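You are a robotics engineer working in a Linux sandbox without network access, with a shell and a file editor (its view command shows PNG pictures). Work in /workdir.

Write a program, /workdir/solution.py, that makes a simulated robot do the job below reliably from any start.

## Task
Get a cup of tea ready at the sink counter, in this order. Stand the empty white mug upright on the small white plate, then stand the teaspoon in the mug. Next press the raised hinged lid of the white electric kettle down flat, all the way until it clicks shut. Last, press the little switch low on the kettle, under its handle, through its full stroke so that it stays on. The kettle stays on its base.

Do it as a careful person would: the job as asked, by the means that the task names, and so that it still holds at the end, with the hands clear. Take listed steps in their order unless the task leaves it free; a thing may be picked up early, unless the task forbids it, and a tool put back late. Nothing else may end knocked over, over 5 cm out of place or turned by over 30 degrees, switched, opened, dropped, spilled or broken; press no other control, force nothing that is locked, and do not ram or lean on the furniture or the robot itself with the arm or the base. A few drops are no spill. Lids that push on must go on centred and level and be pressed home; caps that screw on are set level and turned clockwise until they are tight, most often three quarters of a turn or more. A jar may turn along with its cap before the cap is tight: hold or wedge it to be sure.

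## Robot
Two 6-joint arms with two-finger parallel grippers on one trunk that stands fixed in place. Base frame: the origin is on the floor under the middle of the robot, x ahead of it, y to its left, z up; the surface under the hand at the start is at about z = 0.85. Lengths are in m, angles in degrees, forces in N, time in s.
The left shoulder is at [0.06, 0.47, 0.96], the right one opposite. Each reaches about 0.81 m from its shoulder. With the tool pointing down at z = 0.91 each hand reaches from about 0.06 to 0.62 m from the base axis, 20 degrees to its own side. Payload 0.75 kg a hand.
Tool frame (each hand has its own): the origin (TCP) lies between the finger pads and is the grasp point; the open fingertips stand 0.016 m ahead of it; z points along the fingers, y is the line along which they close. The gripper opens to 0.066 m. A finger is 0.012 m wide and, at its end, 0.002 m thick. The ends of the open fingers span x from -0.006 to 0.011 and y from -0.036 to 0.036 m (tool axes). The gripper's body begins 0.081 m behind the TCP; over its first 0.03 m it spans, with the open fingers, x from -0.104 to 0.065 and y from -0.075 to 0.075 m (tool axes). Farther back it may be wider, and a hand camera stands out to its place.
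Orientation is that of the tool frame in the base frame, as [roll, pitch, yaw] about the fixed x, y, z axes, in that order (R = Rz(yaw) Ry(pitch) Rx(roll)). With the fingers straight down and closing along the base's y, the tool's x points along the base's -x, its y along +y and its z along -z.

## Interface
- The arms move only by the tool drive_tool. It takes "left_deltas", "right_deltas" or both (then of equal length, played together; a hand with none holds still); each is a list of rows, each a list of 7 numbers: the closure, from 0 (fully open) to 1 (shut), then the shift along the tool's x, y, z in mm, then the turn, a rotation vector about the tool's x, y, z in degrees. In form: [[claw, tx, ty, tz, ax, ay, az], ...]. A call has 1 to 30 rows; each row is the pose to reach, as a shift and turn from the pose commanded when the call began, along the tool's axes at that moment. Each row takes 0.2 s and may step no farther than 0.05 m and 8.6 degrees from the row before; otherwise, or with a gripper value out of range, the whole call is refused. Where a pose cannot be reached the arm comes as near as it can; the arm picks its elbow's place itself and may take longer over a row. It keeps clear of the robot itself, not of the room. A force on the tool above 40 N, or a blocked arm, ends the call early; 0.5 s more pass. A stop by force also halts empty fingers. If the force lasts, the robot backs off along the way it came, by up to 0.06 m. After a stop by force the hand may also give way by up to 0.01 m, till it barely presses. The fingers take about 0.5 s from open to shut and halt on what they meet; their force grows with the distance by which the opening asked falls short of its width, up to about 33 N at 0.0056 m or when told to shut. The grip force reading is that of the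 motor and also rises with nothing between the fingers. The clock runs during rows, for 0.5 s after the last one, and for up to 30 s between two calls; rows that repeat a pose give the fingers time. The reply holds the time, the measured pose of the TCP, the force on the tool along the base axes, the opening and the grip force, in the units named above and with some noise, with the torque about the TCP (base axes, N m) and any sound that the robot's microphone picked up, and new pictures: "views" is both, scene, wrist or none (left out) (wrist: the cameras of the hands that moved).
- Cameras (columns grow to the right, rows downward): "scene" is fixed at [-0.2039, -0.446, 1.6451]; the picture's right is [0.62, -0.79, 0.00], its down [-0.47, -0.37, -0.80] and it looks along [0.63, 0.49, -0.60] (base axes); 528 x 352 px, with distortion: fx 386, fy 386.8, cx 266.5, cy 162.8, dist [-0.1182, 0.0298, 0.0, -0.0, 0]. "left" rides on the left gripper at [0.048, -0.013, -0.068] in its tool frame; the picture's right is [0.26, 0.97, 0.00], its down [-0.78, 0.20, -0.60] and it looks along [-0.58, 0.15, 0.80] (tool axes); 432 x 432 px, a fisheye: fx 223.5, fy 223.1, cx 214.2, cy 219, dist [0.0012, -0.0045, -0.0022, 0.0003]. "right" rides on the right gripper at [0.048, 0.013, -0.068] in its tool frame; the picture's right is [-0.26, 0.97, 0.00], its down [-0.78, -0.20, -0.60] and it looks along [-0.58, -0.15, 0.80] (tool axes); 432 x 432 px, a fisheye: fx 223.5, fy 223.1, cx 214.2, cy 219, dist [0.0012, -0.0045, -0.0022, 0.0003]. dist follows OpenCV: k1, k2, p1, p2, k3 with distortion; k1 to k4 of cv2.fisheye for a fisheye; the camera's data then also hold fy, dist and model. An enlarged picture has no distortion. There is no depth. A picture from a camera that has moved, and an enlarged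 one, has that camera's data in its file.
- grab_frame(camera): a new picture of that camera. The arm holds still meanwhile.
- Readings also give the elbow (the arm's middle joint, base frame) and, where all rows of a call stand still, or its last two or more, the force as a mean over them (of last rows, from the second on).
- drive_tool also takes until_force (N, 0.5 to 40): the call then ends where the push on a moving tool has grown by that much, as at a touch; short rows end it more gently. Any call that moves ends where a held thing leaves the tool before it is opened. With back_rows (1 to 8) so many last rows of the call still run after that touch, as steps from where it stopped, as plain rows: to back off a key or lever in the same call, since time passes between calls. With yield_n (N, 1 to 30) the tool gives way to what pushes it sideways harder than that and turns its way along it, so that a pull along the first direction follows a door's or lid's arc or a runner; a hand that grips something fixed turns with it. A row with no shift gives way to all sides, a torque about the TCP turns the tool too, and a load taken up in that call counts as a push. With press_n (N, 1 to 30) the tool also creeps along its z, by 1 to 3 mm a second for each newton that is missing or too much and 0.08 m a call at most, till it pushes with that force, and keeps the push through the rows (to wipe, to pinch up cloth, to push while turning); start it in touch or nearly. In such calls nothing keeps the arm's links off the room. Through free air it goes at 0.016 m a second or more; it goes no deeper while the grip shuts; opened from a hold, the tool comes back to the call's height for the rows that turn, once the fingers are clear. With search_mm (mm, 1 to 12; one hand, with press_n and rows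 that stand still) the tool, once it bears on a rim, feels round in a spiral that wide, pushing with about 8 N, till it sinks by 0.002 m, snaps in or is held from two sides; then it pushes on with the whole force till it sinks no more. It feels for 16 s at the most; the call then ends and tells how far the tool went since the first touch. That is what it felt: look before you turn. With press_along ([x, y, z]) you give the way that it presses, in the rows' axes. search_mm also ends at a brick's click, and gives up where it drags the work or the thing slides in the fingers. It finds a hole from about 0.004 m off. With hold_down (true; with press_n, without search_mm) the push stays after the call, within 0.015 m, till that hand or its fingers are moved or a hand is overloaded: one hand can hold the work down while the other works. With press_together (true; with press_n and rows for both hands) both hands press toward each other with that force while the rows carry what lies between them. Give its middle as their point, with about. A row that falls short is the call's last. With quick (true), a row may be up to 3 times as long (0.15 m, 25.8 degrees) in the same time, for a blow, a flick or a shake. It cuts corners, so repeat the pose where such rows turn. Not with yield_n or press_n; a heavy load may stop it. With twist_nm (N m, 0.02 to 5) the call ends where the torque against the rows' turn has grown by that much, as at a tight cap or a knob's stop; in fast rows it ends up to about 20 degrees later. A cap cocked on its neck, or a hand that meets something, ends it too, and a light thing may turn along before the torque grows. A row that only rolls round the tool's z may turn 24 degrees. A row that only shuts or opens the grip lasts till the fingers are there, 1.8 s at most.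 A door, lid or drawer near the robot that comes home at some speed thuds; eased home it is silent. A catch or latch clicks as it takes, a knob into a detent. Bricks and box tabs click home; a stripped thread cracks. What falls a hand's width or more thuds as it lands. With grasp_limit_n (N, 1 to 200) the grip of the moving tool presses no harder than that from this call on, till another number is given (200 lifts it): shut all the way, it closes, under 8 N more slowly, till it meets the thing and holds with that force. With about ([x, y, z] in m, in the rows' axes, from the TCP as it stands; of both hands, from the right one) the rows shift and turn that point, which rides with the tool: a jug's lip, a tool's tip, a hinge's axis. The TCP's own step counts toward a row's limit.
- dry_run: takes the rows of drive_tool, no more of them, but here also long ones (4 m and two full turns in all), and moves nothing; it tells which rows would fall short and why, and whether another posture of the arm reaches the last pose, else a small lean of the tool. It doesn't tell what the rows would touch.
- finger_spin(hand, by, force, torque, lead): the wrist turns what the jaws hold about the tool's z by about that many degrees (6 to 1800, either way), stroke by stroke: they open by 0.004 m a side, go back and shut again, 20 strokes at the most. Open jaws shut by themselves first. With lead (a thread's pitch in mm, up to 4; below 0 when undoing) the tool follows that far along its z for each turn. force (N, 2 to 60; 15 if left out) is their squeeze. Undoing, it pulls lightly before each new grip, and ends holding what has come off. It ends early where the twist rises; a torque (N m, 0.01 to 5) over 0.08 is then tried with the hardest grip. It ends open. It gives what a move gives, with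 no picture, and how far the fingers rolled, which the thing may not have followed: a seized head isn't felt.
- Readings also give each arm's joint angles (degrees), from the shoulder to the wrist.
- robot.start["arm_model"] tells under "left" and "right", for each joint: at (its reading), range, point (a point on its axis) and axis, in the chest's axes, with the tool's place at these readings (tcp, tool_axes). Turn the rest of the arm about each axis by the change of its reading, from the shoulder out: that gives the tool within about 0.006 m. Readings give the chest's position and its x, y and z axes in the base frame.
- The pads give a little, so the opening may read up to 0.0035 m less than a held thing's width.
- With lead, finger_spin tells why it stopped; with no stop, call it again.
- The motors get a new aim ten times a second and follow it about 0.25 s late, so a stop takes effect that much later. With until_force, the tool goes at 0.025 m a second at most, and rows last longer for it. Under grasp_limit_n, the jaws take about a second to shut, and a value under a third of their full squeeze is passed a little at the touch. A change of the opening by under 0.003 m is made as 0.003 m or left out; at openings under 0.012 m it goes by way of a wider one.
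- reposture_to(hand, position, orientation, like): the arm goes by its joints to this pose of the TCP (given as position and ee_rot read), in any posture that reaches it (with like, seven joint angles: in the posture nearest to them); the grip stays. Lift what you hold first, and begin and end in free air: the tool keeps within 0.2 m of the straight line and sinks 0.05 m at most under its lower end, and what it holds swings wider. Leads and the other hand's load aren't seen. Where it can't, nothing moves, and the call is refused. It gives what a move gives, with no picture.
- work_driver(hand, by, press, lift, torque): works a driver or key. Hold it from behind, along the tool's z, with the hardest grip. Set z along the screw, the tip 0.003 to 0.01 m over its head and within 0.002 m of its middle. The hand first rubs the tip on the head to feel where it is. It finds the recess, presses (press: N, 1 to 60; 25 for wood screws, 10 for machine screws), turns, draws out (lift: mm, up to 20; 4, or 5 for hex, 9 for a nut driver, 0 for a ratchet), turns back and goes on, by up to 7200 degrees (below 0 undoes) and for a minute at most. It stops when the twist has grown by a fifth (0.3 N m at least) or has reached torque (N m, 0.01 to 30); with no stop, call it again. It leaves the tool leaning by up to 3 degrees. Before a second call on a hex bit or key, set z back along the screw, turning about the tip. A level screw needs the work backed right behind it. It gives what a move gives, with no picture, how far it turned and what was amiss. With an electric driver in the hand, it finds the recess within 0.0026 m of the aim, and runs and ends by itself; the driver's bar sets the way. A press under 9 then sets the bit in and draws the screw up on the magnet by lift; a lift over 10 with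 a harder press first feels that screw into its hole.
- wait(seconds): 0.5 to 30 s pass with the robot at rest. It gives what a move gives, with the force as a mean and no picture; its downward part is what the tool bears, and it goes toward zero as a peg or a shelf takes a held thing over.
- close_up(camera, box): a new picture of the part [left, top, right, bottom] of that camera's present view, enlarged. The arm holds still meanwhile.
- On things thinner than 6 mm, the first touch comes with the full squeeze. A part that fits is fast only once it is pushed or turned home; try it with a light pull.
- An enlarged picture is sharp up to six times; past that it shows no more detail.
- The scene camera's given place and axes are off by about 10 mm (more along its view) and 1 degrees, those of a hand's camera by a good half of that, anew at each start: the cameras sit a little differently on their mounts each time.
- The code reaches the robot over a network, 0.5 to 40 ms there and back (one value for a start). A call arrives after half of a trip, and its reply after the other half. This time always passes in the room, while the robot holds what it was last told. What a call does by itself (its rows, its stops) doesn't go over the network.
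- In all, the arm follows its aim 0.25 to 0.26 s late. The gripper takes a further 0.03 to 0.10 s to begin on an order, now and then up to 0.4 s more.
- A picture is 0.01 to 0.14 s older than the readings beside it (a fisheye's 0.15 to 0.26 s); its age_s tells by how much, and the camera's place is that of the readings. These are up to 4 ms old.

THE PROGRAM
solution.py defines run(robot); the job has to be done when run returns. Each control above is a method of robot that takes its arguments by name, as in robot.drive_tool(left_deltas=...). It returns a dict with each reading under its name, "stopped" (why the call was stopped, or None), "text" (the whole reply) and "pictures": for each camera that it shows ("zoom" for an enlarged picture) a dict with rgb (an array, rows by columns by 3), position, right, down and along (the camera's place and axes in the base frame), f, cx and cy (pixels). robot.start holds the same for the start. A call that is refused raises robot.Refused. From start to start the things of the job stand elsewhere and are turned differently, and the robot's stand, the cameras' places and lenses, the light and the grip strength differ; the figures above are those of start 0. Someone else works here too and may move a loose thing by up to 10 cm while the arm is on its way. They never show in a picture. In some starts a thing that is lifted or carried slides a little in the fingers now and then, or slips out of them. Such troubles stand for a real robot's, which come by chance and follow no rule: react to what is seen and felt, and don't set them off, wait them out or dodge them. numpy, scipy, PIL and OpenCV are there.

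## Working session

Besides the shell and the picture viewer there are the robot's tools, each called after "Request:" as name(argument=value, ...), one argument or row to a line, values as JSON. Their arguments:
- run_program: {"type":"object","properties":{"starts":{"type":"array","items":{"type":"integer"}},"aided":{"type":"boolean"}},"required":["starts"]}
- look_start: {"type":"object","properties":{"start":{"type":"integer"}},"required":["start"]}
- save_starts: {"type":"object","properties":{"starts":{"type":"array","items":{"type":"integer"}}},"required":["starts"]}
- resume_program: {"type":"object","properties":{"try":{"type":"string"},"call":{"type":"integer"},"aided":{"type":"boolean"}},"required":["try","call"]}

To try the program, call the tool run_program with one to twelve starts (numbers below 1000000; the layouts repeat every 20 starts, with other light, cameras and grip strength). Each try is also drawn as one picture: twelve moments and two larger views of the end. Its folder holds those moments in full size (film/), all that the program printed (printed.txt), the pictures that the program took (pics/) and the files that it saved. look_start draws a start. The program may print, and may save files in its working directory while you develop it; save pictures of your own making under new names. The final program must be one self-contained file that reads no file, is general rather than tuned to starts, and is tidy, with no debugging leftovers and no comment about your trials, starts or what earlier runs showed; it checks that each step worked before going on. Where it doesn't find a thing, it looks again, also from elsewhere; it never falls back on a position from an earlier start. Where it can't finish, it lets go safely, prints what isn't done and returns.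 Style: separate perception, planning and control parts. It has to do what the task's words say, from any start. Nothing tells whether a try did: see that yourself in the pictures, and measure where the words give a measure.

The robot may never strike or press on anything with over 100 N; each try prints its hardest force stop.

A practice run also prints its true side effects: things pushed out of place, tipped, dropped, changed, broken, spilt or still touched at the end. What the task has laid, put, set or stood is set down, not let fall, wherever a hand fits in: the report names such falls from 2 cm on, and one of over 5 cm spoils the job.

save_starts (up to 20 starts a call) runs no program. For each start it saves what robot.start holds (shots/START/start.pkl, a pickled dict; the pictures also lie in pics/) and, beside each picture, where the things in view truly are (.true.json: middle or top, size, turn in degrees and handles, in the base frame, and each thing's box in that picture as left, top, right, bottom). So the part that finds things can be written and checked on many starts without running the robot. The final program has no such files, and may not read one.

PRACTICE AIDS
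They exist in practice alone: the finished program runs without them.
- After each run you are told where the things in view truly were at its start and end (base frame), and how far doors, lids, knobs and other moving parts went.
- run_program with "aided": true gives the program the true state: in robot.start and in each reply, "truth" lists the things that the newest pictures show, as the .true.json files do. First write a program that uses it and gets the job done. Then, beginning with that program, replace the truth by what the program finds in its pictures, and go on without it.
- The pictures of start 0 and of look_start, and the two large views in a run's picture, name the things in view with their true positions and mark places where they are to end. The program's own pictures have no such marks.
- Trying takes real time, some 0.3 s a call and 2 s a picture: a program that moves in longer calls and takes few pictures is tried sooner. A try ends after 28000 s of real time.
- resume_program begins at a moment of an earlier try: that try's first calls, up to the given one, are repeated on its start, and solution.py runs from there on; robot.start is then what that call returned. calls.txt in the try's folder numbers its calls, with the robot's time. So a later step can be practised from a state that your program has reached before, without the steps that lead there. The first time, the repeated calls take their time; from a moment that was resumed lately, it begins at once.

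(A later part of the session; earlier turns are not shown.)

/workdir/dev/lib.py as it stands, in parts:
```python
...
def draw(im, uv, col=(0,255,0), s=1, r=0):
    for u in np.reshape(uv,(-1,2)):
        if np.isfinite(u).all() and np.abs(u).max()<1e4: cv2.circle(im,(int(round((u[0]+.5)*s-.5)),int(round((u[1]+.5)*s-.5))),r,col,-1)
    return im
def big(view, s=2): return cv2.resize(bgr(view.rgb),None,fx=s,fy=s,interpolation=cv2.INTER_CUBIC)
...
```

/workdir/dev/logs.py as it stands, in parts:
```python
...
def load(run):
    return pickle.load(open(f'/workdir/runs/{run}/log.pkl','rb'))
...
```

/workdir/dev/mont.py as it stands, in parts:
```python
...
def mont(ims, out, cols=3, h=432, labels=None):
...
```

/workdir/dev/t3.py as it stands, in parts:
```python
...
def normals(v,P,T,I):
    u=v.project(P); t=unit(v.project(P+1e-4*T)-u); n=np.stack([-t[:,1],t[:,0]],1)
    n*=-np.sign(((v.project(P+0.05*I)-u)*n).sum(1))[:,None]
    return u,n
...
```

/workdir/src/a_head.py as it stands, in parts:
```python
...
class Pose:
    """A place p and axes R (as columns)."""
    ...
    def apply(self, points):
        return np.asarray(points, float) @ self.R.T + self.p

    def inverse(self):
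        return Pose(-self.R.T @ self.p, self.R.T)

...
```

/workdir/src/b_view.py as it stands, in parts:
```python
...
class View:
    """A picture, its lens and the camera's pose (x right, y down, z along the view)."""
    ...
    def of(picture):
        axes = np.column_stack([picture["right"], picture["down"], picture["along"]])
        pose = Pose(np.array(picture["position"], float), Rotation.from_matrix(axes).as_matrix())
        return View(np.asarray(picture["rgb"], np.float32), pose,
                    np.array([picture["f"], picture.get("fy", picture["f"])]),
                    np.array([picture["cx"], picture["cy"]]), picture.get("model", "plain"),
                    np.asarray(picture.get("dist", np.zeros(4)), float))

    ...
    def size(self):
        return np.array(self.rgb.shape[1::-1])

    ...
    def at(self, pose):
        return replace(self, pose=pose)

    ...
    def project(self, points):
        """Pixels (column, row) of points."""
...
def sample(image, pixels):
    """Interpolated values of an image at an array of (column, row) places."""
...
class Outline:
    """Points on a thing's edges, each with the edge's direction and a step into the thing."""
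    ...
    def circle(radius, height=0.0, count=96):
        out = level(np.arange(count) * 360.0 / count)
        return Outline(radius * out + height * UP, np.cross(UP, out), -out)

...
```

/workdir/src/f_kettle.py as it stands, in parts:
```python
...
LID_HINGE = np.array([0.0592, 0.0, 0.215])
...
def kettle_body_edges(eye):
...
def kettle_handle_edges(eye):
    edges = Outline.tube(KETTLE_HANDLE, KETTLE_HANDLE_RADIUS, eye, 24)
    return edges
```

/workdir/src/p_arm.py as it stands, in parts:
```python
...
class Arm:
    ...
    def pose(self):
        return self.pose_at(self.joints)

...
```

```bash
cd /workdir && cat src/m_kin.py src/p_arm.py; cat dev/e4.py dev/e4b.py dev/rec.py dev/lib.py
```

```text
# ======================================================================================
# Planning: the arm's kinematics
# ======================================================================================

SHOULDER = {"left": np.array([0.06, 0.47, 0.96]), "right": np.array([0.06, -0.47, 0.96])}
UPPER_ARM = np.array([0.06, 0.0, 0.30])
FOREARM, WRIST_TO_TCP = 0.30, 0.20
JOINT_LOW = np.array([-170.0, -100.0, 28.0, -168.0, 15.0, -170.0])
JOINT_HIGH = np.array([170.0, 66.0, 170.0, 168.0, 122.0, 170.0])


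def euler(order, angles):
    return Rotation.from_euler(order, angles, degrees=True).as_matrix()


def arm_frames(side, q):
    """The elbow, the wrist and the tool's pose at joint angles q."""
    elbow = SHOULDER[side] + euler("ZY", q[:2]) @ UPPER_ARM
    forearm = euler("ZY", [q[0], q[1] + q[2]])
    wrist = elbow + FOREARM * forearm[:, 2]
    axes = forearm @ euler("ZYZ", q[3:])
    return elbow, wrist, Pose(wrist + WRIST_TO_TCP * axes[:, 2], axes)


def tool_pose(side, q):
    return arm_frames(side, q)[2]


def joints_for(side, pose):
    """Joint angles for a pose of the tool; the elbow is straight if that is too far."""
    wrist = pose.p - WRIST_TO_TCP * pose.R[:, 2] - SHOULDER[side]
    upper = np.linalg.norm(UPPER_ARM)
    crank = np.arctan2(UPPER_ARM[0], UPPER_ARM[2])
    bend = np.arccos(np.clip((wrist @ wrist - upper**2 - FOREARM**2) / (2 * upper * FOREARM), -1, 1))
    lean = (np.arctan2(np.hypot(wrist[0], wrist[1]), wrist[2])
            - np.arctan2(FOREARM * np.sin(bend), upper + FOREARM * np.cos(bend)))
    q = [heading_of(wrist), np.degrees(lean - crank), np.degrees(bend + crank)]
    m = euler("ZY", [q[0], q[1] + q[2]]).T @ pose.R
    return np.r_[q, np.degrees([np.arctan2(m[1, 2], m[0, 2]), np.arccos(np.clip(m[2, 2], -1, 1)),
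                                np.arctan2(m[2, 1], -m[2, 0])])]


def joint_room(q):
    """Degrees left to the nearest limit of a joint."""
    return float(np.minimum(q - JOINT_LOW, JOINT_HIGH - q).min())


def tilted(heading, tilt, roll=0.0):
    """Tool axes whose fingers point down, swung by tilt towards heading; unrolled, the
    hand's camera is on the side that faces away from the heading."""
    return euler("ZYZ", [heading, 180.0 - tilt, roll])


def tip_pose(tip, axes):
    """The tool's pose that has the middle of the fingertips at tip."""
    return Pose(tip - axes @ FINGERTIP, axes)


# ======================================================================================
# Control: one arm
# ======================================================================================

DEAD_BAND = np.array([0.17, 0.90, 0.40, 0.20, 0.25, 0.20])
ROWS_PER_CALL = 14


class Trouble(Exception):
    """A step did not work out."""


class Arm:
    """Moves a hand to true poses, allowing for its joints' offsets and friction."""

    def __init__(self, robot, side):
        self.robot, self.side = robot, side
        self.offset = np.zeros(6)
        self.lead = np.zeros(6)
        self.claw = 0.0
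        self.reply = robot.start
        self.given_mount = self.read_pose.inverse() @ View.of(robot.start["pictures"][side]).pose
        self.mount = self.given_mount

    @property
    def read_pose(self):
        return Pose(np.array(self.reply[f"{self.side}_position"], float),
                    euler("xyz", self.reply[f"{self.side}_ee_rot"]))

    @property
    def joints(self):
        """The joint angles as read."""
        return joints_for(self.side, self.read_pose)

    @property
    def pose(self):
        return self.pose_at(self.joints)

    @property
    def opening(self):
        return float(self.reply[f"{self.side}_gripper_width"])

    @property
    def force(self):
        return np.array(self.reply[f"{self.side}_wrist_force"], float)

    def pose_at(self, joints):
        return tool_pose(self.side, joints + self.offset)

    def joints_at(self, pose):
        return wrap(joints_for(self.side, pose) - self.offset)

    def is_truly_at(self, pose):
        self.offset = wrap(joints_for(self.side, pose) - self.joints)

    def _drive(self, path, hold, **options):
        """One call along joint angles; each joint's command leads it by its dead band."""
        previous, lead = self.joints, self.lead
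        origin = tool_pose(self.side, previous + lead).inverse()
        rows = []
        for joints in path:
            change = joints - previous
            lead = np.where(np.abs(change) > 0.04, DEAD_BAND * np.sign(change), lead)
            previous = np.where(np.abs(change) > 0.04, joints, previous)
            step = origin @ tool_pose(self.side, joints + lead)
            rows.append([self.claw, *(1000 * step.p), *turn_of(step.R)])
        rows = np.array(rows + rows[-1:] * hold).tolist()
        self.reply = self.robot.drive_tool(**{f"{self.side}_deltas": rows}, views="none", **options)
        self.lead = np.clip(path[-1] + lead - self.joints, -DEAD_BAND, DEAD_BAND)
        if self.reply["stopped"]:
            self.lead = np.zeros(6)
        return self.reply["stopped"]

    def follow(self, path, **options):
        """Runs along joint angles, a row each; tells why it stopped short, or None."""
        for first in range(0, len(path), ROWS_PER_CALL):
            last = first + ROWS_PER_CALL >= len(path)
            stopped = self._drive(path[first:first + ROWS_PER_CALL], int(last), **options)
            if stopped:
                return stopped
        return None

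    def swing(self, joints, pace=1.0):
        """Moves all joints evenly to these angles."""
        start = self.joints
        poses = [tool_pose(self.side, q) for q in np.linspace(start, joints, 25)]
        steps = np.array([a.step_to(b) for a, b in zip(poses, poses[1:])])
        rows = 24 * max(np.linalg.norm(steps[:, :3], axis=1).max() / 0.028,
                        np.linalg.norm(steps[:, 3:], axis=1).max() / 5.5,
                        np.abs(joints - start).max() / 24 / 10) / pace
        return self.follow(np.linspace(start, joints, int(rows) + 2)[1:])

    def glide(self, poses, stride=0.015, **options):
        """Moves the tool along straight lines through these poses, stride in each row."""
        path = []
        for a, b in zip([self.pose] + poses, poses):
            step = a.step_to(b)
            rows = int(max(np.linalg.norm(step[:3]) / stride, np.linalg.norm(step[3:]) / 4.0)) + 1
            path += [self.joints_at(a.towards(b, k / rows)) for k in range(1, rows + 1)]
        return self.follow(path, **options)

    def settle(self, pose, tolerance=0.0012, tries=8):
        """Corrects the pose until the readings show it reached; tells the distance left."""
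        for _ in range(tries):
            left = self.pose.step_to(pose)
            if np.linalg.norm(left[:3]) < tolerance and np.linalg.norm(left[3:]) < 1.0:
                break
            if self.glide([pose]):
                break
        return float(np.linalg.norm(self.pose.p - pose.p))

    def hold(self, rows=2, **options):
        self.reply = self.robot.drive_tool(**{f"{self.side}_deltas": [[self.claw] + [0.0] * 6] * rows},
                                           views="none", **options)

    def open_to(self, opening, **options):
        self.claw = float(np.clip(1 - opening / FULL_OPENING, 0, 1))
        self.hold(4, **options)

    def picture(self):
        """The hand camera's view, placed by the arm's present estimate."""
        self.hold(1)
        picture = self.robot.grab_frame(camera=self.side)["pictures"][self.side]
        return View.of(picture).at(self.pose @ self.mount)


def zoom_scene(robot, scene, points):
    px = scene.project(points); lo = np.maximum(px.min(0), 0); hi = np.minimum(px.max(0), scene.size)
    return View.of(robot.close_up(camera='scene', box=[int(v) for v in (*lo, *hi)])['pictures']['zoom']).at(scene.pose)
def setup(robot, first):
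    A = {s: Arm(robot, s) for s in ('left', 'right')}
    scene = View.of(robot.start['pictures']['scene']); given = scene.pose
    r = A['right']; home = r.joints
    r.swing(np.array([-92, -15, 87, 0, 108, 0.])); r.swing(np.array([-93, 29, 60, 0, 82, 0.]))
    tiles = [zoom_scene(robot, scene, np.array([[0.45 + a, y + b, 0.85] for a in (-.17, .17) for b in (-.14, .14)])) for y in (-0.3, -0.05, 0.2)]
    r.swing(np.array([-92, -15, 87, 0, 108, 0.])); r.swing(home)
    a = A[first]
    a.swing(a.joints_at(Pose(np.array([0.40, -0.30 if first == 'right' else 0.15, 1.03]), tilted(25 if first == 'right' else -45, 0))))
    v = a.picture(); a.mount = calibrate_mount([v], a.opening, a.given_mount); v = v.at(a.pose @ a.mount)
    use = [View.of(robot.start['pictures']['right']), v]; pose = given
    for it in range(2):
        M = CounterMap([t.at(pose) for t in tiles]); pose = level_scene(pose, given, [M.locate(x) for x in use], [x.pose for x in use])
    tiles = [t.at(pose) for t in tiles]
    keep('scene', pose); keep('mount', first, a.mount)
    return A, scene.at(pose), tiles, CounterMap(tiles)
def sight(a, M):
    v = a.picture(); before = a.pose
    S = M.locate(v, finger_mask(v, a.mount, a.opening))
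    if S is None: note('no sighting'); keep('view', a.side, v.pose, a.opening); return v
    a.is_truly_at(S.view.pose @ a.mount.inverse()); keep('view', a.side, S.view.pose, a.opening)
    note('sight', len(S.points), np.round(before.step_to(a.pose) * [1000, 1000, 1000, 1, 1, 1], 1), 'dq', np.round(a.offset, 1))
    return S.view
def sounds(a):
    return [l for l in a.reply['text'].split('\n') if not l.startswith(('left', 'right', 'chest', 'time'))]
def run(robot):
    T = {t['name']: t for t in robot.start['truth']}
    A, scene, tiles, M = setup(robot, 'right'); a = A['right']
    v = sight(a, M)
    plate = search_rim(tiles, PLATE_RIM, MAP_GRID); plate, _ = fit_rim(tiles[1], PLATE_RIM, plate, [0.005, 0.005, 0.001, 2])
    off = (plate.p - T['small enamel plate']['centre']) * [1, 1, 0]; note('off', off)
    K = Pose(np.array(T['kettle lid']['pivot']) + off - turn([0, 0, -80]) @ LID_HINGE, turn([0, 0, -80])); keep('kettle', K)
    box = K.apply([[x, y, z] for x in (-.09, .14) for y in (-.09, .09) for z in (0, .33)])
    zoom_scene(robot, scene, box)
    a.swing(a.joints_at(Pose(np.array([0.45, -0.27, 1.10]), tilted(35, 15)))); sight(a, M)
    a.open_to(0)
    def lid_tip(angle, above=0.0):
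        return K.apply(LID_HINGE + turn([0, angle, 0]) @ [-0.085, -0.022, 0.004 + above])
    def lid_pose(angle, above=0.0): return tip_pose(lid_tip(angle, above), tilted(55, 48 + 10 * angle / 82))
    def state(tag, target):
        tip = K.inverse().apply(a.pose.apply(FINGERTIP))
        note(tag, 'tip', np.round(1000 * tip, 1), 'err', np.round(1000 * (a.pose.p - target.p), 1), 'F', a.force, a.reply['stopped'], sounds(a))
    start = lid_pose(82, 0.04)
    a.swing(a.joints_at(start.shifted([-0.04, -0.02, 0]))); a.glide([start]); sight(a, M); a.settle(start); state('start', start)
    for ang in (85, 70, 55, 40, 25, 12, 6, 3, 0, -3, -6, -9, -12, -15):
        a.glide([lid_pose(ang)], 0.008); state('lid %d' % ang, lid_pose(ang))
        if ang in (55, 12, 3): zoom_scene(robot, scene, box)
        if any('click' in s for s in sounds(a)): break
    a.glide([lid_pose(0, 0.05)]); state('up', lid_pose(0, 0.05))
    back = Pose(np.array([0.45, -0.28, 1.10]), tilted(40, 35))
    a.glide([back]); zoom_scene(robot, scene, box); sight(a, M)
    axes = tilted(53, 58)
    def sw(z, back=0.0): return tip_pose(K.apply([0.112, -0.004, z + 0.0043]) - back * level(53.0) + back * 0.6 * UP, axes)
    a.swing(a.joints_at(sw(0.05, 0.09))); sight(a, M); note('q', np.round(a.joints), a.reply['right_joint angles'])
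    a.glide([sw(0.05, 0.035)]); sight(a, M); a.settle(sw(0.05, 0.035)); state('pre', sw(0.05, 0.035))
    a.glide([sw(0.049)], 0.006); a.settle(sw(0.049)); state('over', sw(0.049)); sight(a, M); zoom_scene(robot, scene, box)
    for z in np.arange(0.045, 0.02, -0.003):
        a.glide([sw(z)], 0.004); state('sw %.3f' % z, sw(z))
        if any('click' in s for s in sounds(a)): break
    sight(a, M)
    a.glide([sw(0.047), sw(0.05, 0.09)], 0.01); a.open_to(0.066); sight(a, M)
    a.swing(a.joints_at(back)); sight(a, M); a.swing(np.array([-20, -15, 87, 0, 108, 0.])); zoom_scene(robot, scene, box)
    robot.wait(seconds=20)
# ---- dev recorder (not part of the final program)
import pickle as _pk, traceback as _tb, builtins as _bi
class _Rec:
    def __init__(s, robot): s._r = robot; s.start = robot.start; s.Refused = robot.Refused; s.log = []
    def __getattr__(s, name):
        f = getattr(s._r, name)
        def g(**kw):
            rep = f(**kw); s.log.append((name, kw, rep)); return rep
        return g
_LOG = []
def note(*a):
    _LOG.append('[%d] ' % len(_REC.log) + ' '.join(str(np.round(x, 4).tolist()) if isinstance(x, (np.ndarray, float, np.floating)) else str(x) for x in a))
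def keep(name, *a):
    _KEEP.append((name, len(_REC.log), [(x.p, x.R) if isinstance(x, Pose) else x for x in a]))
_KEEP = []
_run = run
def run(robot):
    global _REC
    _REC = _Rec(robot); del _LOG[:]; del _KEEP[:]
    try: _run(_REC)
    except Exception: print(_tb.format_exc()[-900:])
    finally:
        open('notes.txt', 'w').write('\n'.join(_LOG) + '\n')
        _pk.dump((robot.start, _REC.log, _KEEP), open('rec.pkl', 'wb'))
import glob, sys, json, pickle, time
sys.path.insert(0,'/workdir/dev')
for f in sorted(glob.glob('/workdir/src/*.py')):
    exec(compile(open(f).read(), f, 'exec'))
from logs import *
from mont import mont
np.set_printoptions(precision=3, suppress=True, linewidth=170)
def read_pose(r,h): return Pose(np.array(r[h+'_position']), Rotation.from_euler('xyz', r[h+'_ee_rot'], degrees=True).as_matrix())
def bgr(a): return np.clip(a,0,255).astype(np.uint8)[...,::-1].copy()
def truth(start): return {t['name']:t for t in start['truth']}
def draw(im, uv, col=(0,255,0), s=1, r=0):
    for u in np.reshape(uv,(-1,2)):
        if np.isfinite(u).all() and np.abs(u).max()<1e4: cv2.circle(im,(int(round((u[0]+.5)*s-.5)),int(round((u[1]+.5)*s-.5))),r,col,-1)
    return im
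def big(view, s=2): return cv2.resize(bgr(view.rgb),None,fx=s,fy=s,interpolation=cv2.INTER_CUBIC)
def levelled(run):
    import os
    s,log=load(run); f=f'/workdir/runs/{run}/lev.pkl'
    tiles=[View.of(p) for r,p in pics(log,'tile')]; given=tiles[0].pose
    hv=[(tag,list(r['pictures'])[0],View.of(list(r['pictures'].values())[0])) for tag,r in log if tag in('fing','kv','mv')]
    if os.path.exists(f): p,R,H=pickle.load(open(f,'rb')); pose=Pose(p,R); H=[Pose(*x) for x in H]
    else:
        use=[View.of(s['pictures']['right']),hv[0][2],hv[7][2]]; pose=given
        for it in range(2):
            M=CounterMap([t.at(pose) for t in tiles]); pose=level_scene(pose,given,[M.locate(v) for v in use],[v.pose for v in use])
        M=CounterMap([t.at(pose) for t in tiles]); H=[M.locate(v).view.pose for _,_,v in hv]
        pickle.dump((pose.p,pose.R,[(x.p,x.R) for x in H]),open(f,'wb'))
    return s,log,pose,[t.at(pose) for t in tiles],[(a,b,v.at(x)) for (a,b,v),x in zip(hv,H)]
RUNS3=('003_start0','003_start6','003_start11','003_start13')
```

```bash
cd /workdir && ls runs/005_start0 runs/005_start0/pics | head -80; cat dev/logs.py dev/mont.py
```

```text
runs/005_start0:
calls.txt
film
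film.png
notes.txt
pics
printed.txt
rec.pkl
solution.py

runs/005_start0/pics:
000_left.json
000_left.png
000_right.json
000_right.png
000_scene.json
000_scene.png
005_zoom.json
005_zoom.png
006_zoom.json
006_zoom.png
007_zoom.json
007_zoom.png
014_right.json
014_right.png
017_right.json
017_right.png
018_zoom.json
018_zoom.png
021_right.json
021_right.png
027_right.json
027_right.png
042_zoom.json
042_zoom.png
046_zoom.json
046_zoom.png
050_zoom.json
050_zoom.png
057_zoom.json
057_zoom.png
059_right.json
059_right.png
063_right.json
063_right.png
066_right.json
066_right.png
085_right.json
085_right.png
086_zoom.json
086_zoom.png
093_right.json
093_right.png
098_right.json
098_right.png
102_right.json
102_right.png
104_zoom.json
104_zoom.png
import pickle, glob, numpy as np
def load(run):
    return pickle.load(open(f'/workdir/runs/{run}/log.pkl','rb'))
def pics(log, tag):
    return [(r, list(r['pictures'].values())[0]) for t, r in log if t == tag]
import sys, cv2, numpy as np
def mont(ims, out, cols=3, h=432, labels=None):
    t=[]
    for i,im in enumerate(ims):
        if isinstance(im,str): lab=im.split('/')[-1]; im=cv2.imread(im)
        else: lab=labels[i] if labels else str(i)
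        if im.ndim==2: im=cv2.cvtColor(im,cv2.COLOR_GRAY2BGR)
        s=h/im.shape[0]; im=cv2.resize(im,None,fx=s,fy=s,interpolation=cv2.INTER_AREA if s<1 else cv2.INTER_CUBIC)
        im=im.copy(); cv2.putText(im,str(lab),(4,14),0,0.45,(0,255,0),1); t.append(im)
    rows=[np.hstack(t[i:i+cols]) for i in range(0,len(t),cols)]
    W=max(r.shape[1] for r in rows)
    cv2.imwrite(out,np.vstack([np.pad(r,((0,0),(0,W-r.shape[1]),(0,0))) for r in rows]))
if __name__=='__main__':
    mont(sys.argv[4:],sys.argv[1],int(sys.argv[2]),int(sys.argv[3]))
```

View /workdir/runs/005_start0/film.png

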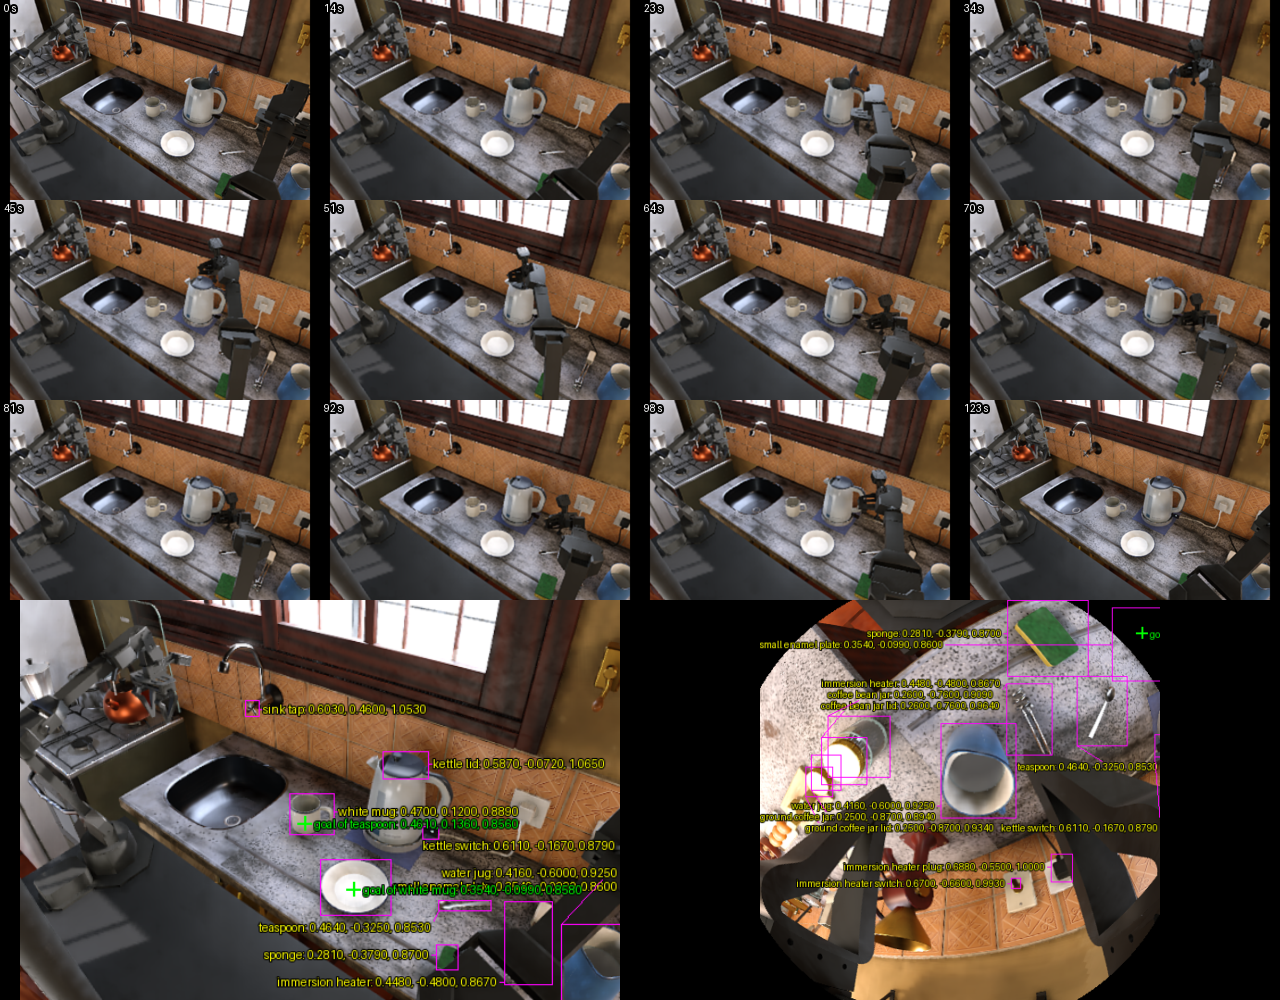

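```bash
cd /workdir && P=runs/005_start0/pics; python dev/mont.py view/a.png 4 420 $P/018_zoom.png $P/042_zoom.png $P/046_zoom.png $P/050_zoom.png $P/057_zoom.png $P/086_zoom.png $P/104_zoom.png; python dev/mont.py view/b.png 4 380 $P/017_right.png $P/021_right.png $P/027_right.png $P/059_right.png $P/063_right.png $P/066_right.png $P/085_right.png $P/093_right.png $P/098_right.png $P/102_right.png; cat runs/005_start0/calls.txt | sed -n 48,58p | cut -c1-200
```

```text
48 59.6 s close_up
49 60.4 s drive_tool
50 60.4 s grab_frame
51 63.7 s drive_tool
52 64.5 s drive_tool
53 64.5 s grab_frame
54 66.5 s drive_tool
55 67.3 s drive_tool
56 67.3 s grab_frame
57 68.6 s drive_tool
58 69.5 s drive_tool
```

View /workdir/view/a.png

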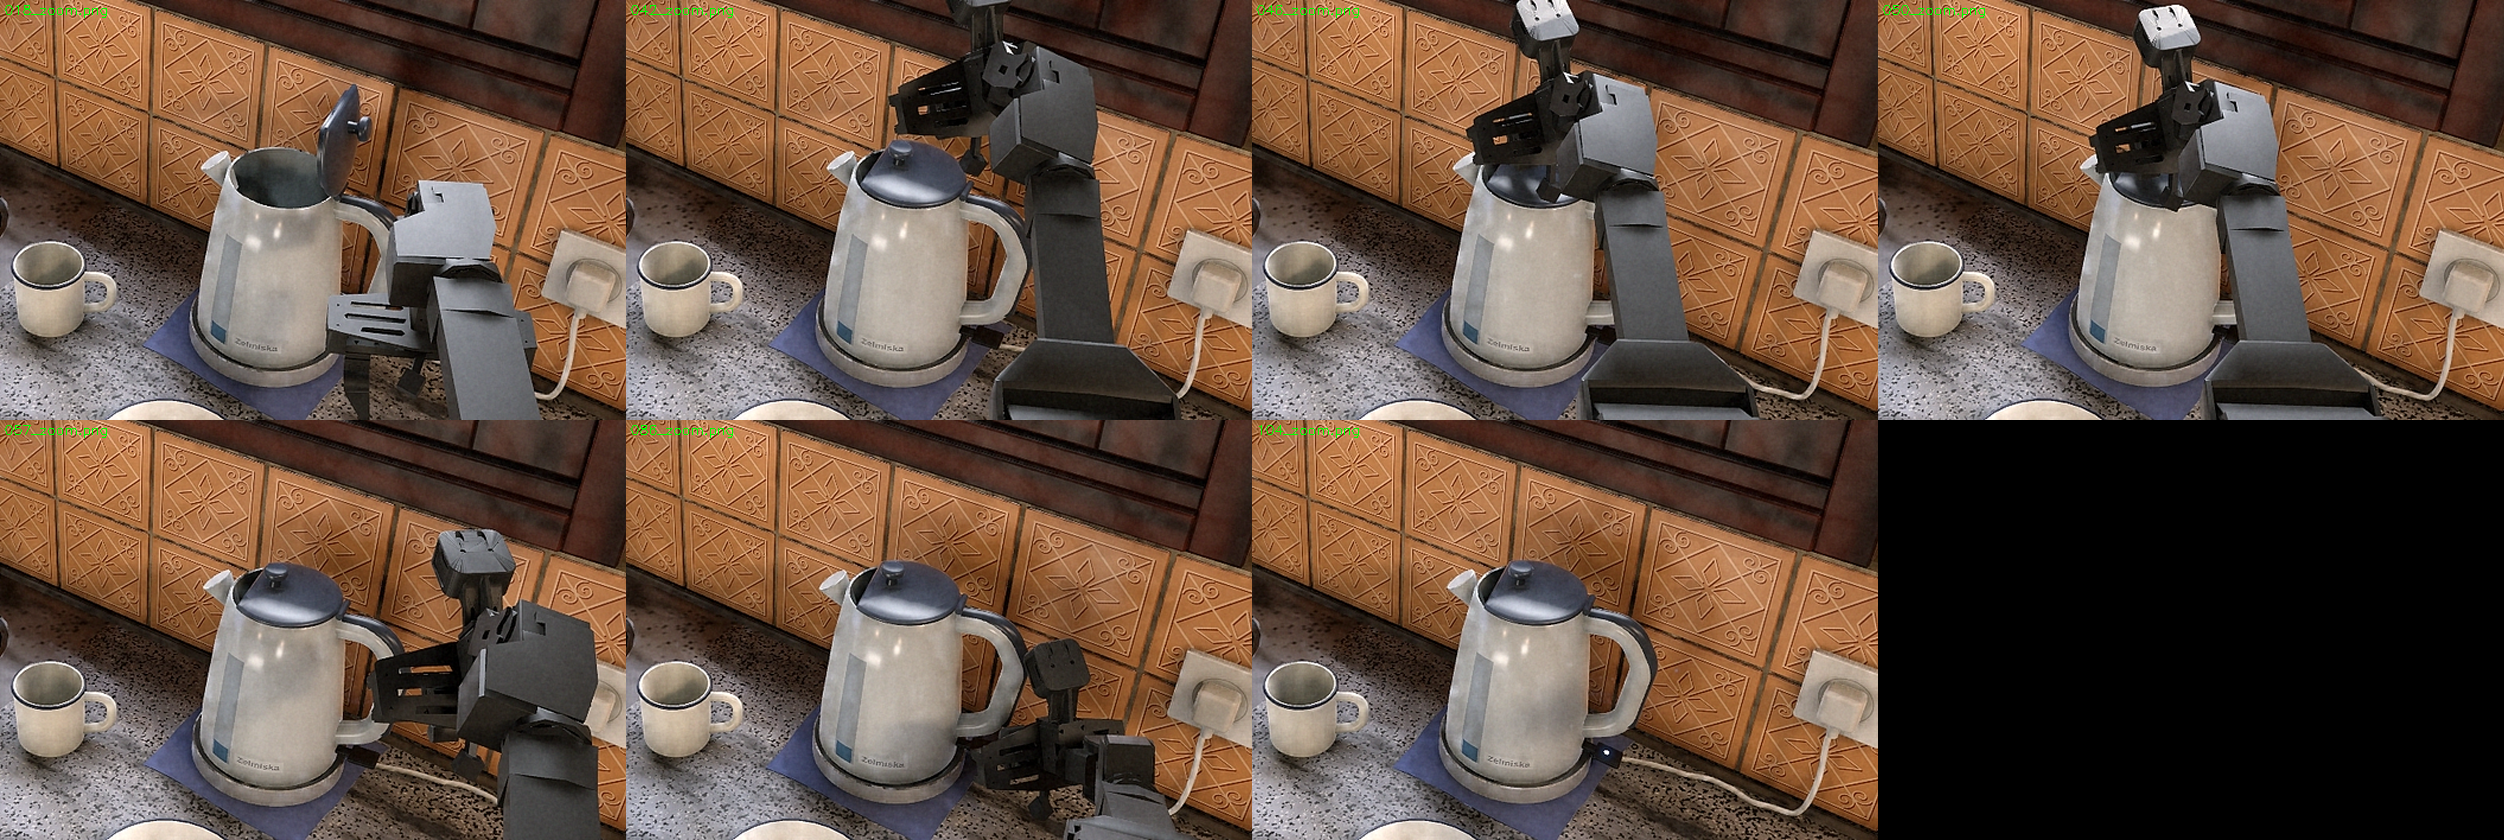

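View /workdir/view/b.png

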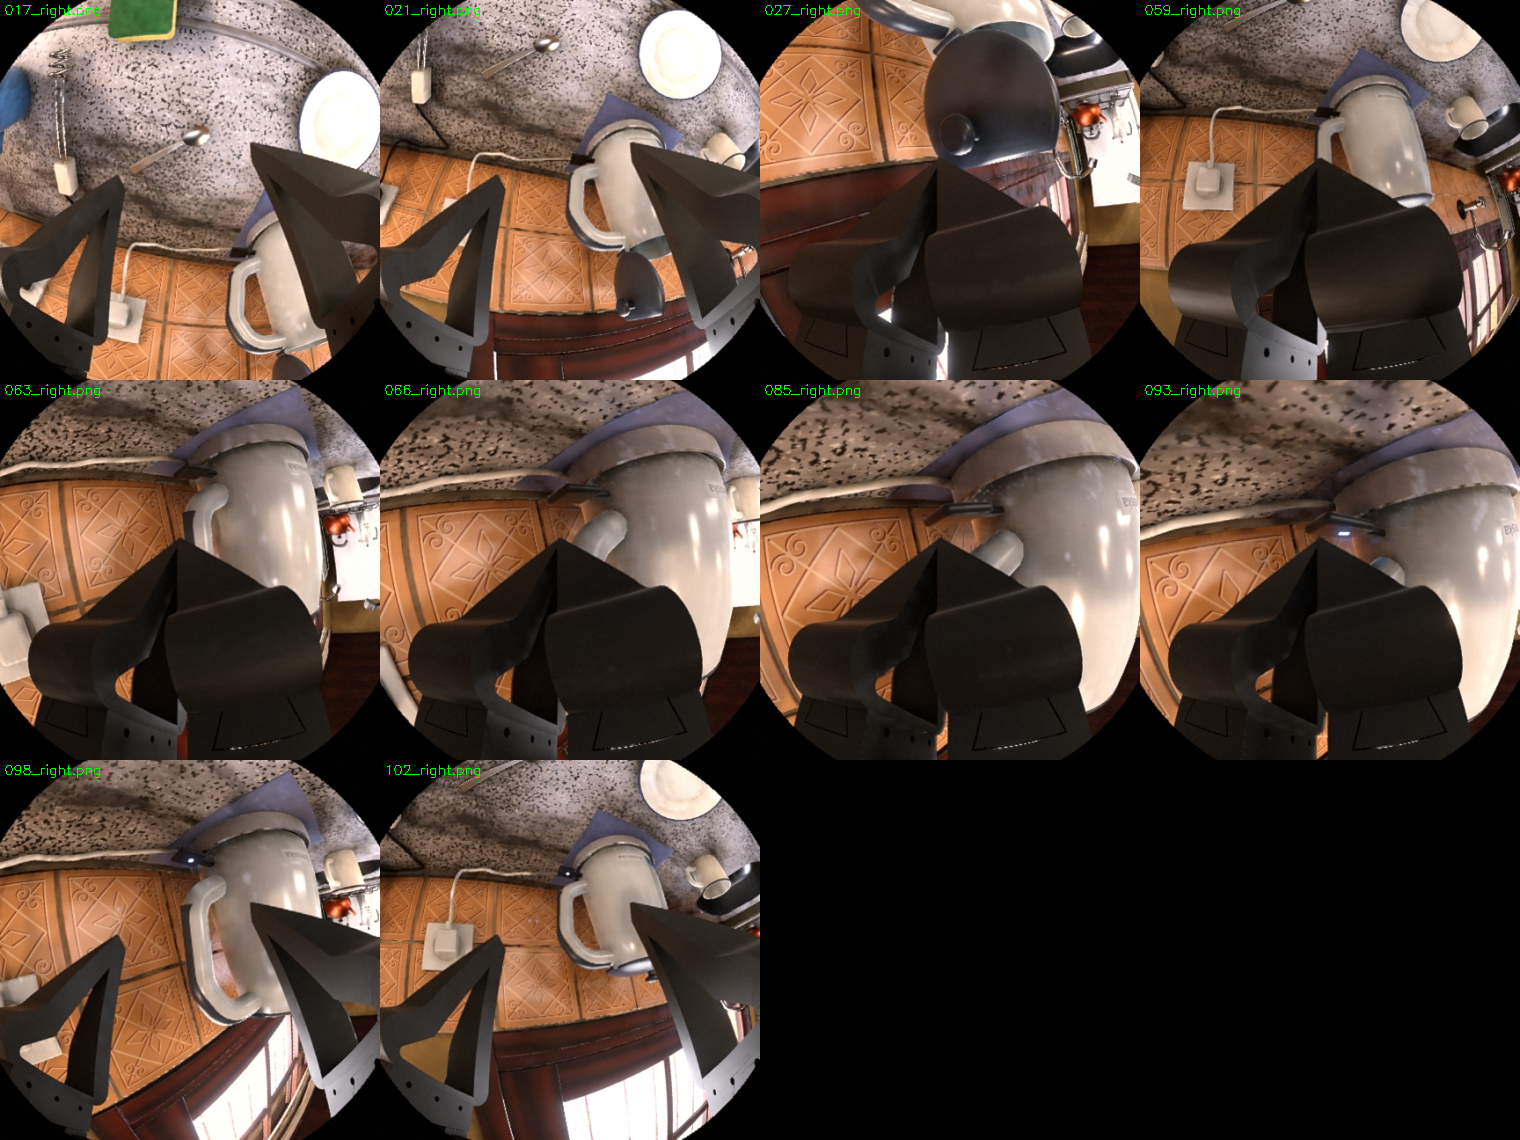

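```bash
cd /workdir
cat dev/t9.py; cat >> dev/lib.py <<'E'
def rec(run):
    return pickle.load(open(f'/workdir/runs/{run}/rec.pkl','rb'))
def rec_views(run):
    """(call number, camera, View placed as the program had it, opening)"""
    s,log,keeps=rec(run); scene=None; out=[]
    sc=[k for k in keeps if k[0]=='scene']
    scene=Pose(*sc[-1][2][0]) if sc else None
    hv={k[1]:k[2] for k in keeps if k[0]=='view'}
    for i,(name,kw,r) in enumerate(log,1):
        for cam,p in (r.get('pictures') or {}).items():
            v=View.of(p); cam=kw.get('camera',cam)
            if cam=='scene': out.append((i,cam,v.at(scene) if scene else v,None))
            elif i in hv: out.append((i,cam,v.at(Pose(*hv[i][1])),hv[i][2]))
            else: out.append((i,cam,v,r.get(cam+'_gripper_width')))
    return out
def kept(run,name): return [(k[1],k[2]) for k in rec(run)[2] if k[0]==name]
E
python - <<'E'
exec(open('/workdir/dev/lib.py').read())
s,log,k=rec('005_start0')
print([ (i,c,v.size.tolist()) for i,c,v,o in rec_views('005_start0')])
print(log[43][2].keys()); print(log[43][2]['text'][-300:])
print([ (t['name'],{a:b for a,b in t.items() if a!='name'}) for t in s['truth'] if 'kettle' in t['name']])
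E
```

```text
from lib import *
ims=[]
for run in RUNS3:
    s,log,pose,tl,hv=levelled(run); T=truth(s)
    g=search_rim(tl,MUG_RIM,MAP_GRID)
    out=[]
    for v in (tl[2],hv[7][2],hv[10][2]):
        e=handle_evidence(v,g); out.append((int(wrap(5*e.argmax())),round(float(e.max()),2),round(float(np.sort(e)[-14]),2)))
    print(run,T['white mug']['yaw'],out)
for run,off in (('003_start0',[0.0025,-0.0005]),):
    s,log,pose,tl,hv=levelled(run)
    K=Pose(np.array([0.582+off[0],-0.074+off[1],0.85]),turn([0,0,-80]))
    for v,crop in ((View.of(pics(log,'kettle')[0][1]).at(pose),(30,330,130,380)),(hv[6][2],(20,220,170,340)),(hv[11][2],(110,360,180,370))):
        eye=K.inverse().apply(v.pose.p); S=4
        im=big(v,S)
        for o in (kettle_body_edges(eye),kettle_handle_edges(eye),Outline.circle(0.057,0.21,32),Outline.circle(0.087,0.024,32)): draw(im,v.project(K.apply(o.points)),s=S,r=2)
        ims.append(im[crop[0]*S:crop[1]*S,crop[2]*S:crop[3]*S])
mont(ims,'/workdir/view/a.png',3,640)
[(4, 'scene', [528, 354]), (5, 'scene', [528, 354]), (6, 'scene', [528, 354]), (12, 'right', [432, 432]), (14, 'right', [432, 432]), (15, 'scene', [528, 354]), (18, 'right', [432, 432]), (23, 'right', [432, 432]), (35, 'scene', [528, 354]), (39, 'scene', [528, 354]), (42, 'scene', [528, 354]), (48, 'scene', [528, 354]), (50, 'right', [432, 432]), (53, 'right', [432, 432]), (56, 'right', [432, 432]), (72, 'right', [432, 432]), (73, 'scene', [528, 354]), (79, 'right', [432, 432]), (83, 'right', [432, 432]), (86, 'right', [432, 432]), (88, 'scene', [528, 354])]
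dict_keys(['stopped', 'text', 'time', 'left_position', 'left_ee_rot', 'left_wrist_force', 'left_wrist_torque', 'left_gripper_width', 'left_grip_force', 'left_joint angles', 'left_elbow', 'right_position', 'right_ee_rot', 'right_wrist_force', 'right_wrist_torque', 'right_gripper_width', 'right_grip_force', 'right_joint angles', 'right_elbow', "right joints allow a turn about the tool's z of", 'chest position', 'chest axes', 'heard', 'truth', 'pictures'])
5.6
right_joint angles: [33.8, 32.2, 0.0, 50.1, 21.7, 51.9, -25.2]
right_elbow: [0.2351, -0.3532, 1.1819]
right joints allow a turn about the tool's z of: [200.0, -150.0]
chest position: [0.0001, 0.0001, 0.96]
chest axes: [[1.0, 0.0, 0.0002], [0.0, 1.0, -0.0001], [-0.0002, 0.0001, 1.0]]
heard: click
[('kettle lid', {'centre': [0.593, -0.125, 1.119], 'handles': [[0.596, -0.145, 1.139]], 'moves': 'turns', 'axis': [0.98, 0.18, 0.0], 'pivot': [0.594, -0.132, 1.065], 'now': 82.0, 'shut_open': [0.0, 82.0]}), ('kettle switch', {'centre': [0.602, -0.177, 0.889], 'handles': [[0.603, -0.182, 0.893]], 'moves': 'turns', 'axis': [0.98, 0.18, 0.0], 'pivot': [0.595, -0.138, 0.889], 'now': 0.0, 'shut_open': [0.0, 14.0]}), ('kettle base plug', {'centre': [0.688, -0.36, 1.0], 'size': [0.036, 0.04, 0.043], 'yaw': -90.0, 'tilt': 90, 'foot_top_z': [0.98, 1.02]})]
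```

```bash
cd /workdir && cat > dev/t10.py <<'E'
from lib import *
def colour_edge(image, pixels, normals, reach):
    offsets = np.arange(-reach - 1, reach + 1.01, 0.25)
    tangents = normals[:, ::-1] * [1, -1]
    places = pixels[:, None, None] + offsets[:, None, None] * normals[:, None, None] + np.arange(-3, 3.1, 1.5)[:, None] * tangents[:, None, None]
    profile = sample(image, places).mean(axis=2)
    change = np.linalg.norm(profile[:, 8:] - profile[:, :-8], axis=-1)
    best = change.argmax(axis=1)
    inner = (best > 0) & (best < change.shape[1] - 1)
    return offsets[4:-4][best], change.max(axis=1) * inner
ims=[]
vs=rec_views('005_start0'); K=Pose(*kept('005_start0','kettle')[0][1][0])
for i,crop in ((88,(100,350,100,370)),(18,(90,380,190,360)),(86,(40,260,180,350)),(83,(10,330,170,380))):
    v=[x for x in vs if x[0]==i][0][2]
    eye=K.inverse().apply(v.pose.p); S=4
    im=big(v,S)
    for o in (kettle_body_edges(eye),kettle_handle_edges(eye),Outline.circle(0.057,0.21,32),Outline.circle(0.085,0.02,32)): draw(im,v.project(K.apply(o.points)),s=S,r=2)
    draw(im,v.project(K.apply([[u,w,0.043] for u in (0.09,0.12) for w in (-0.013,0.013)]+[LID_HINGE+[-0.0715,0,0.023]])),(0,0,255),s=S,r=2)
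    ims.append(im[crop[0]*S:crop[1]*S,crop[2]*S:crop[3]*S])
mont(ims,'/workdir/view/a.png',4,700)
E
cd dev && python t10.py
```

```text
(no output)
```

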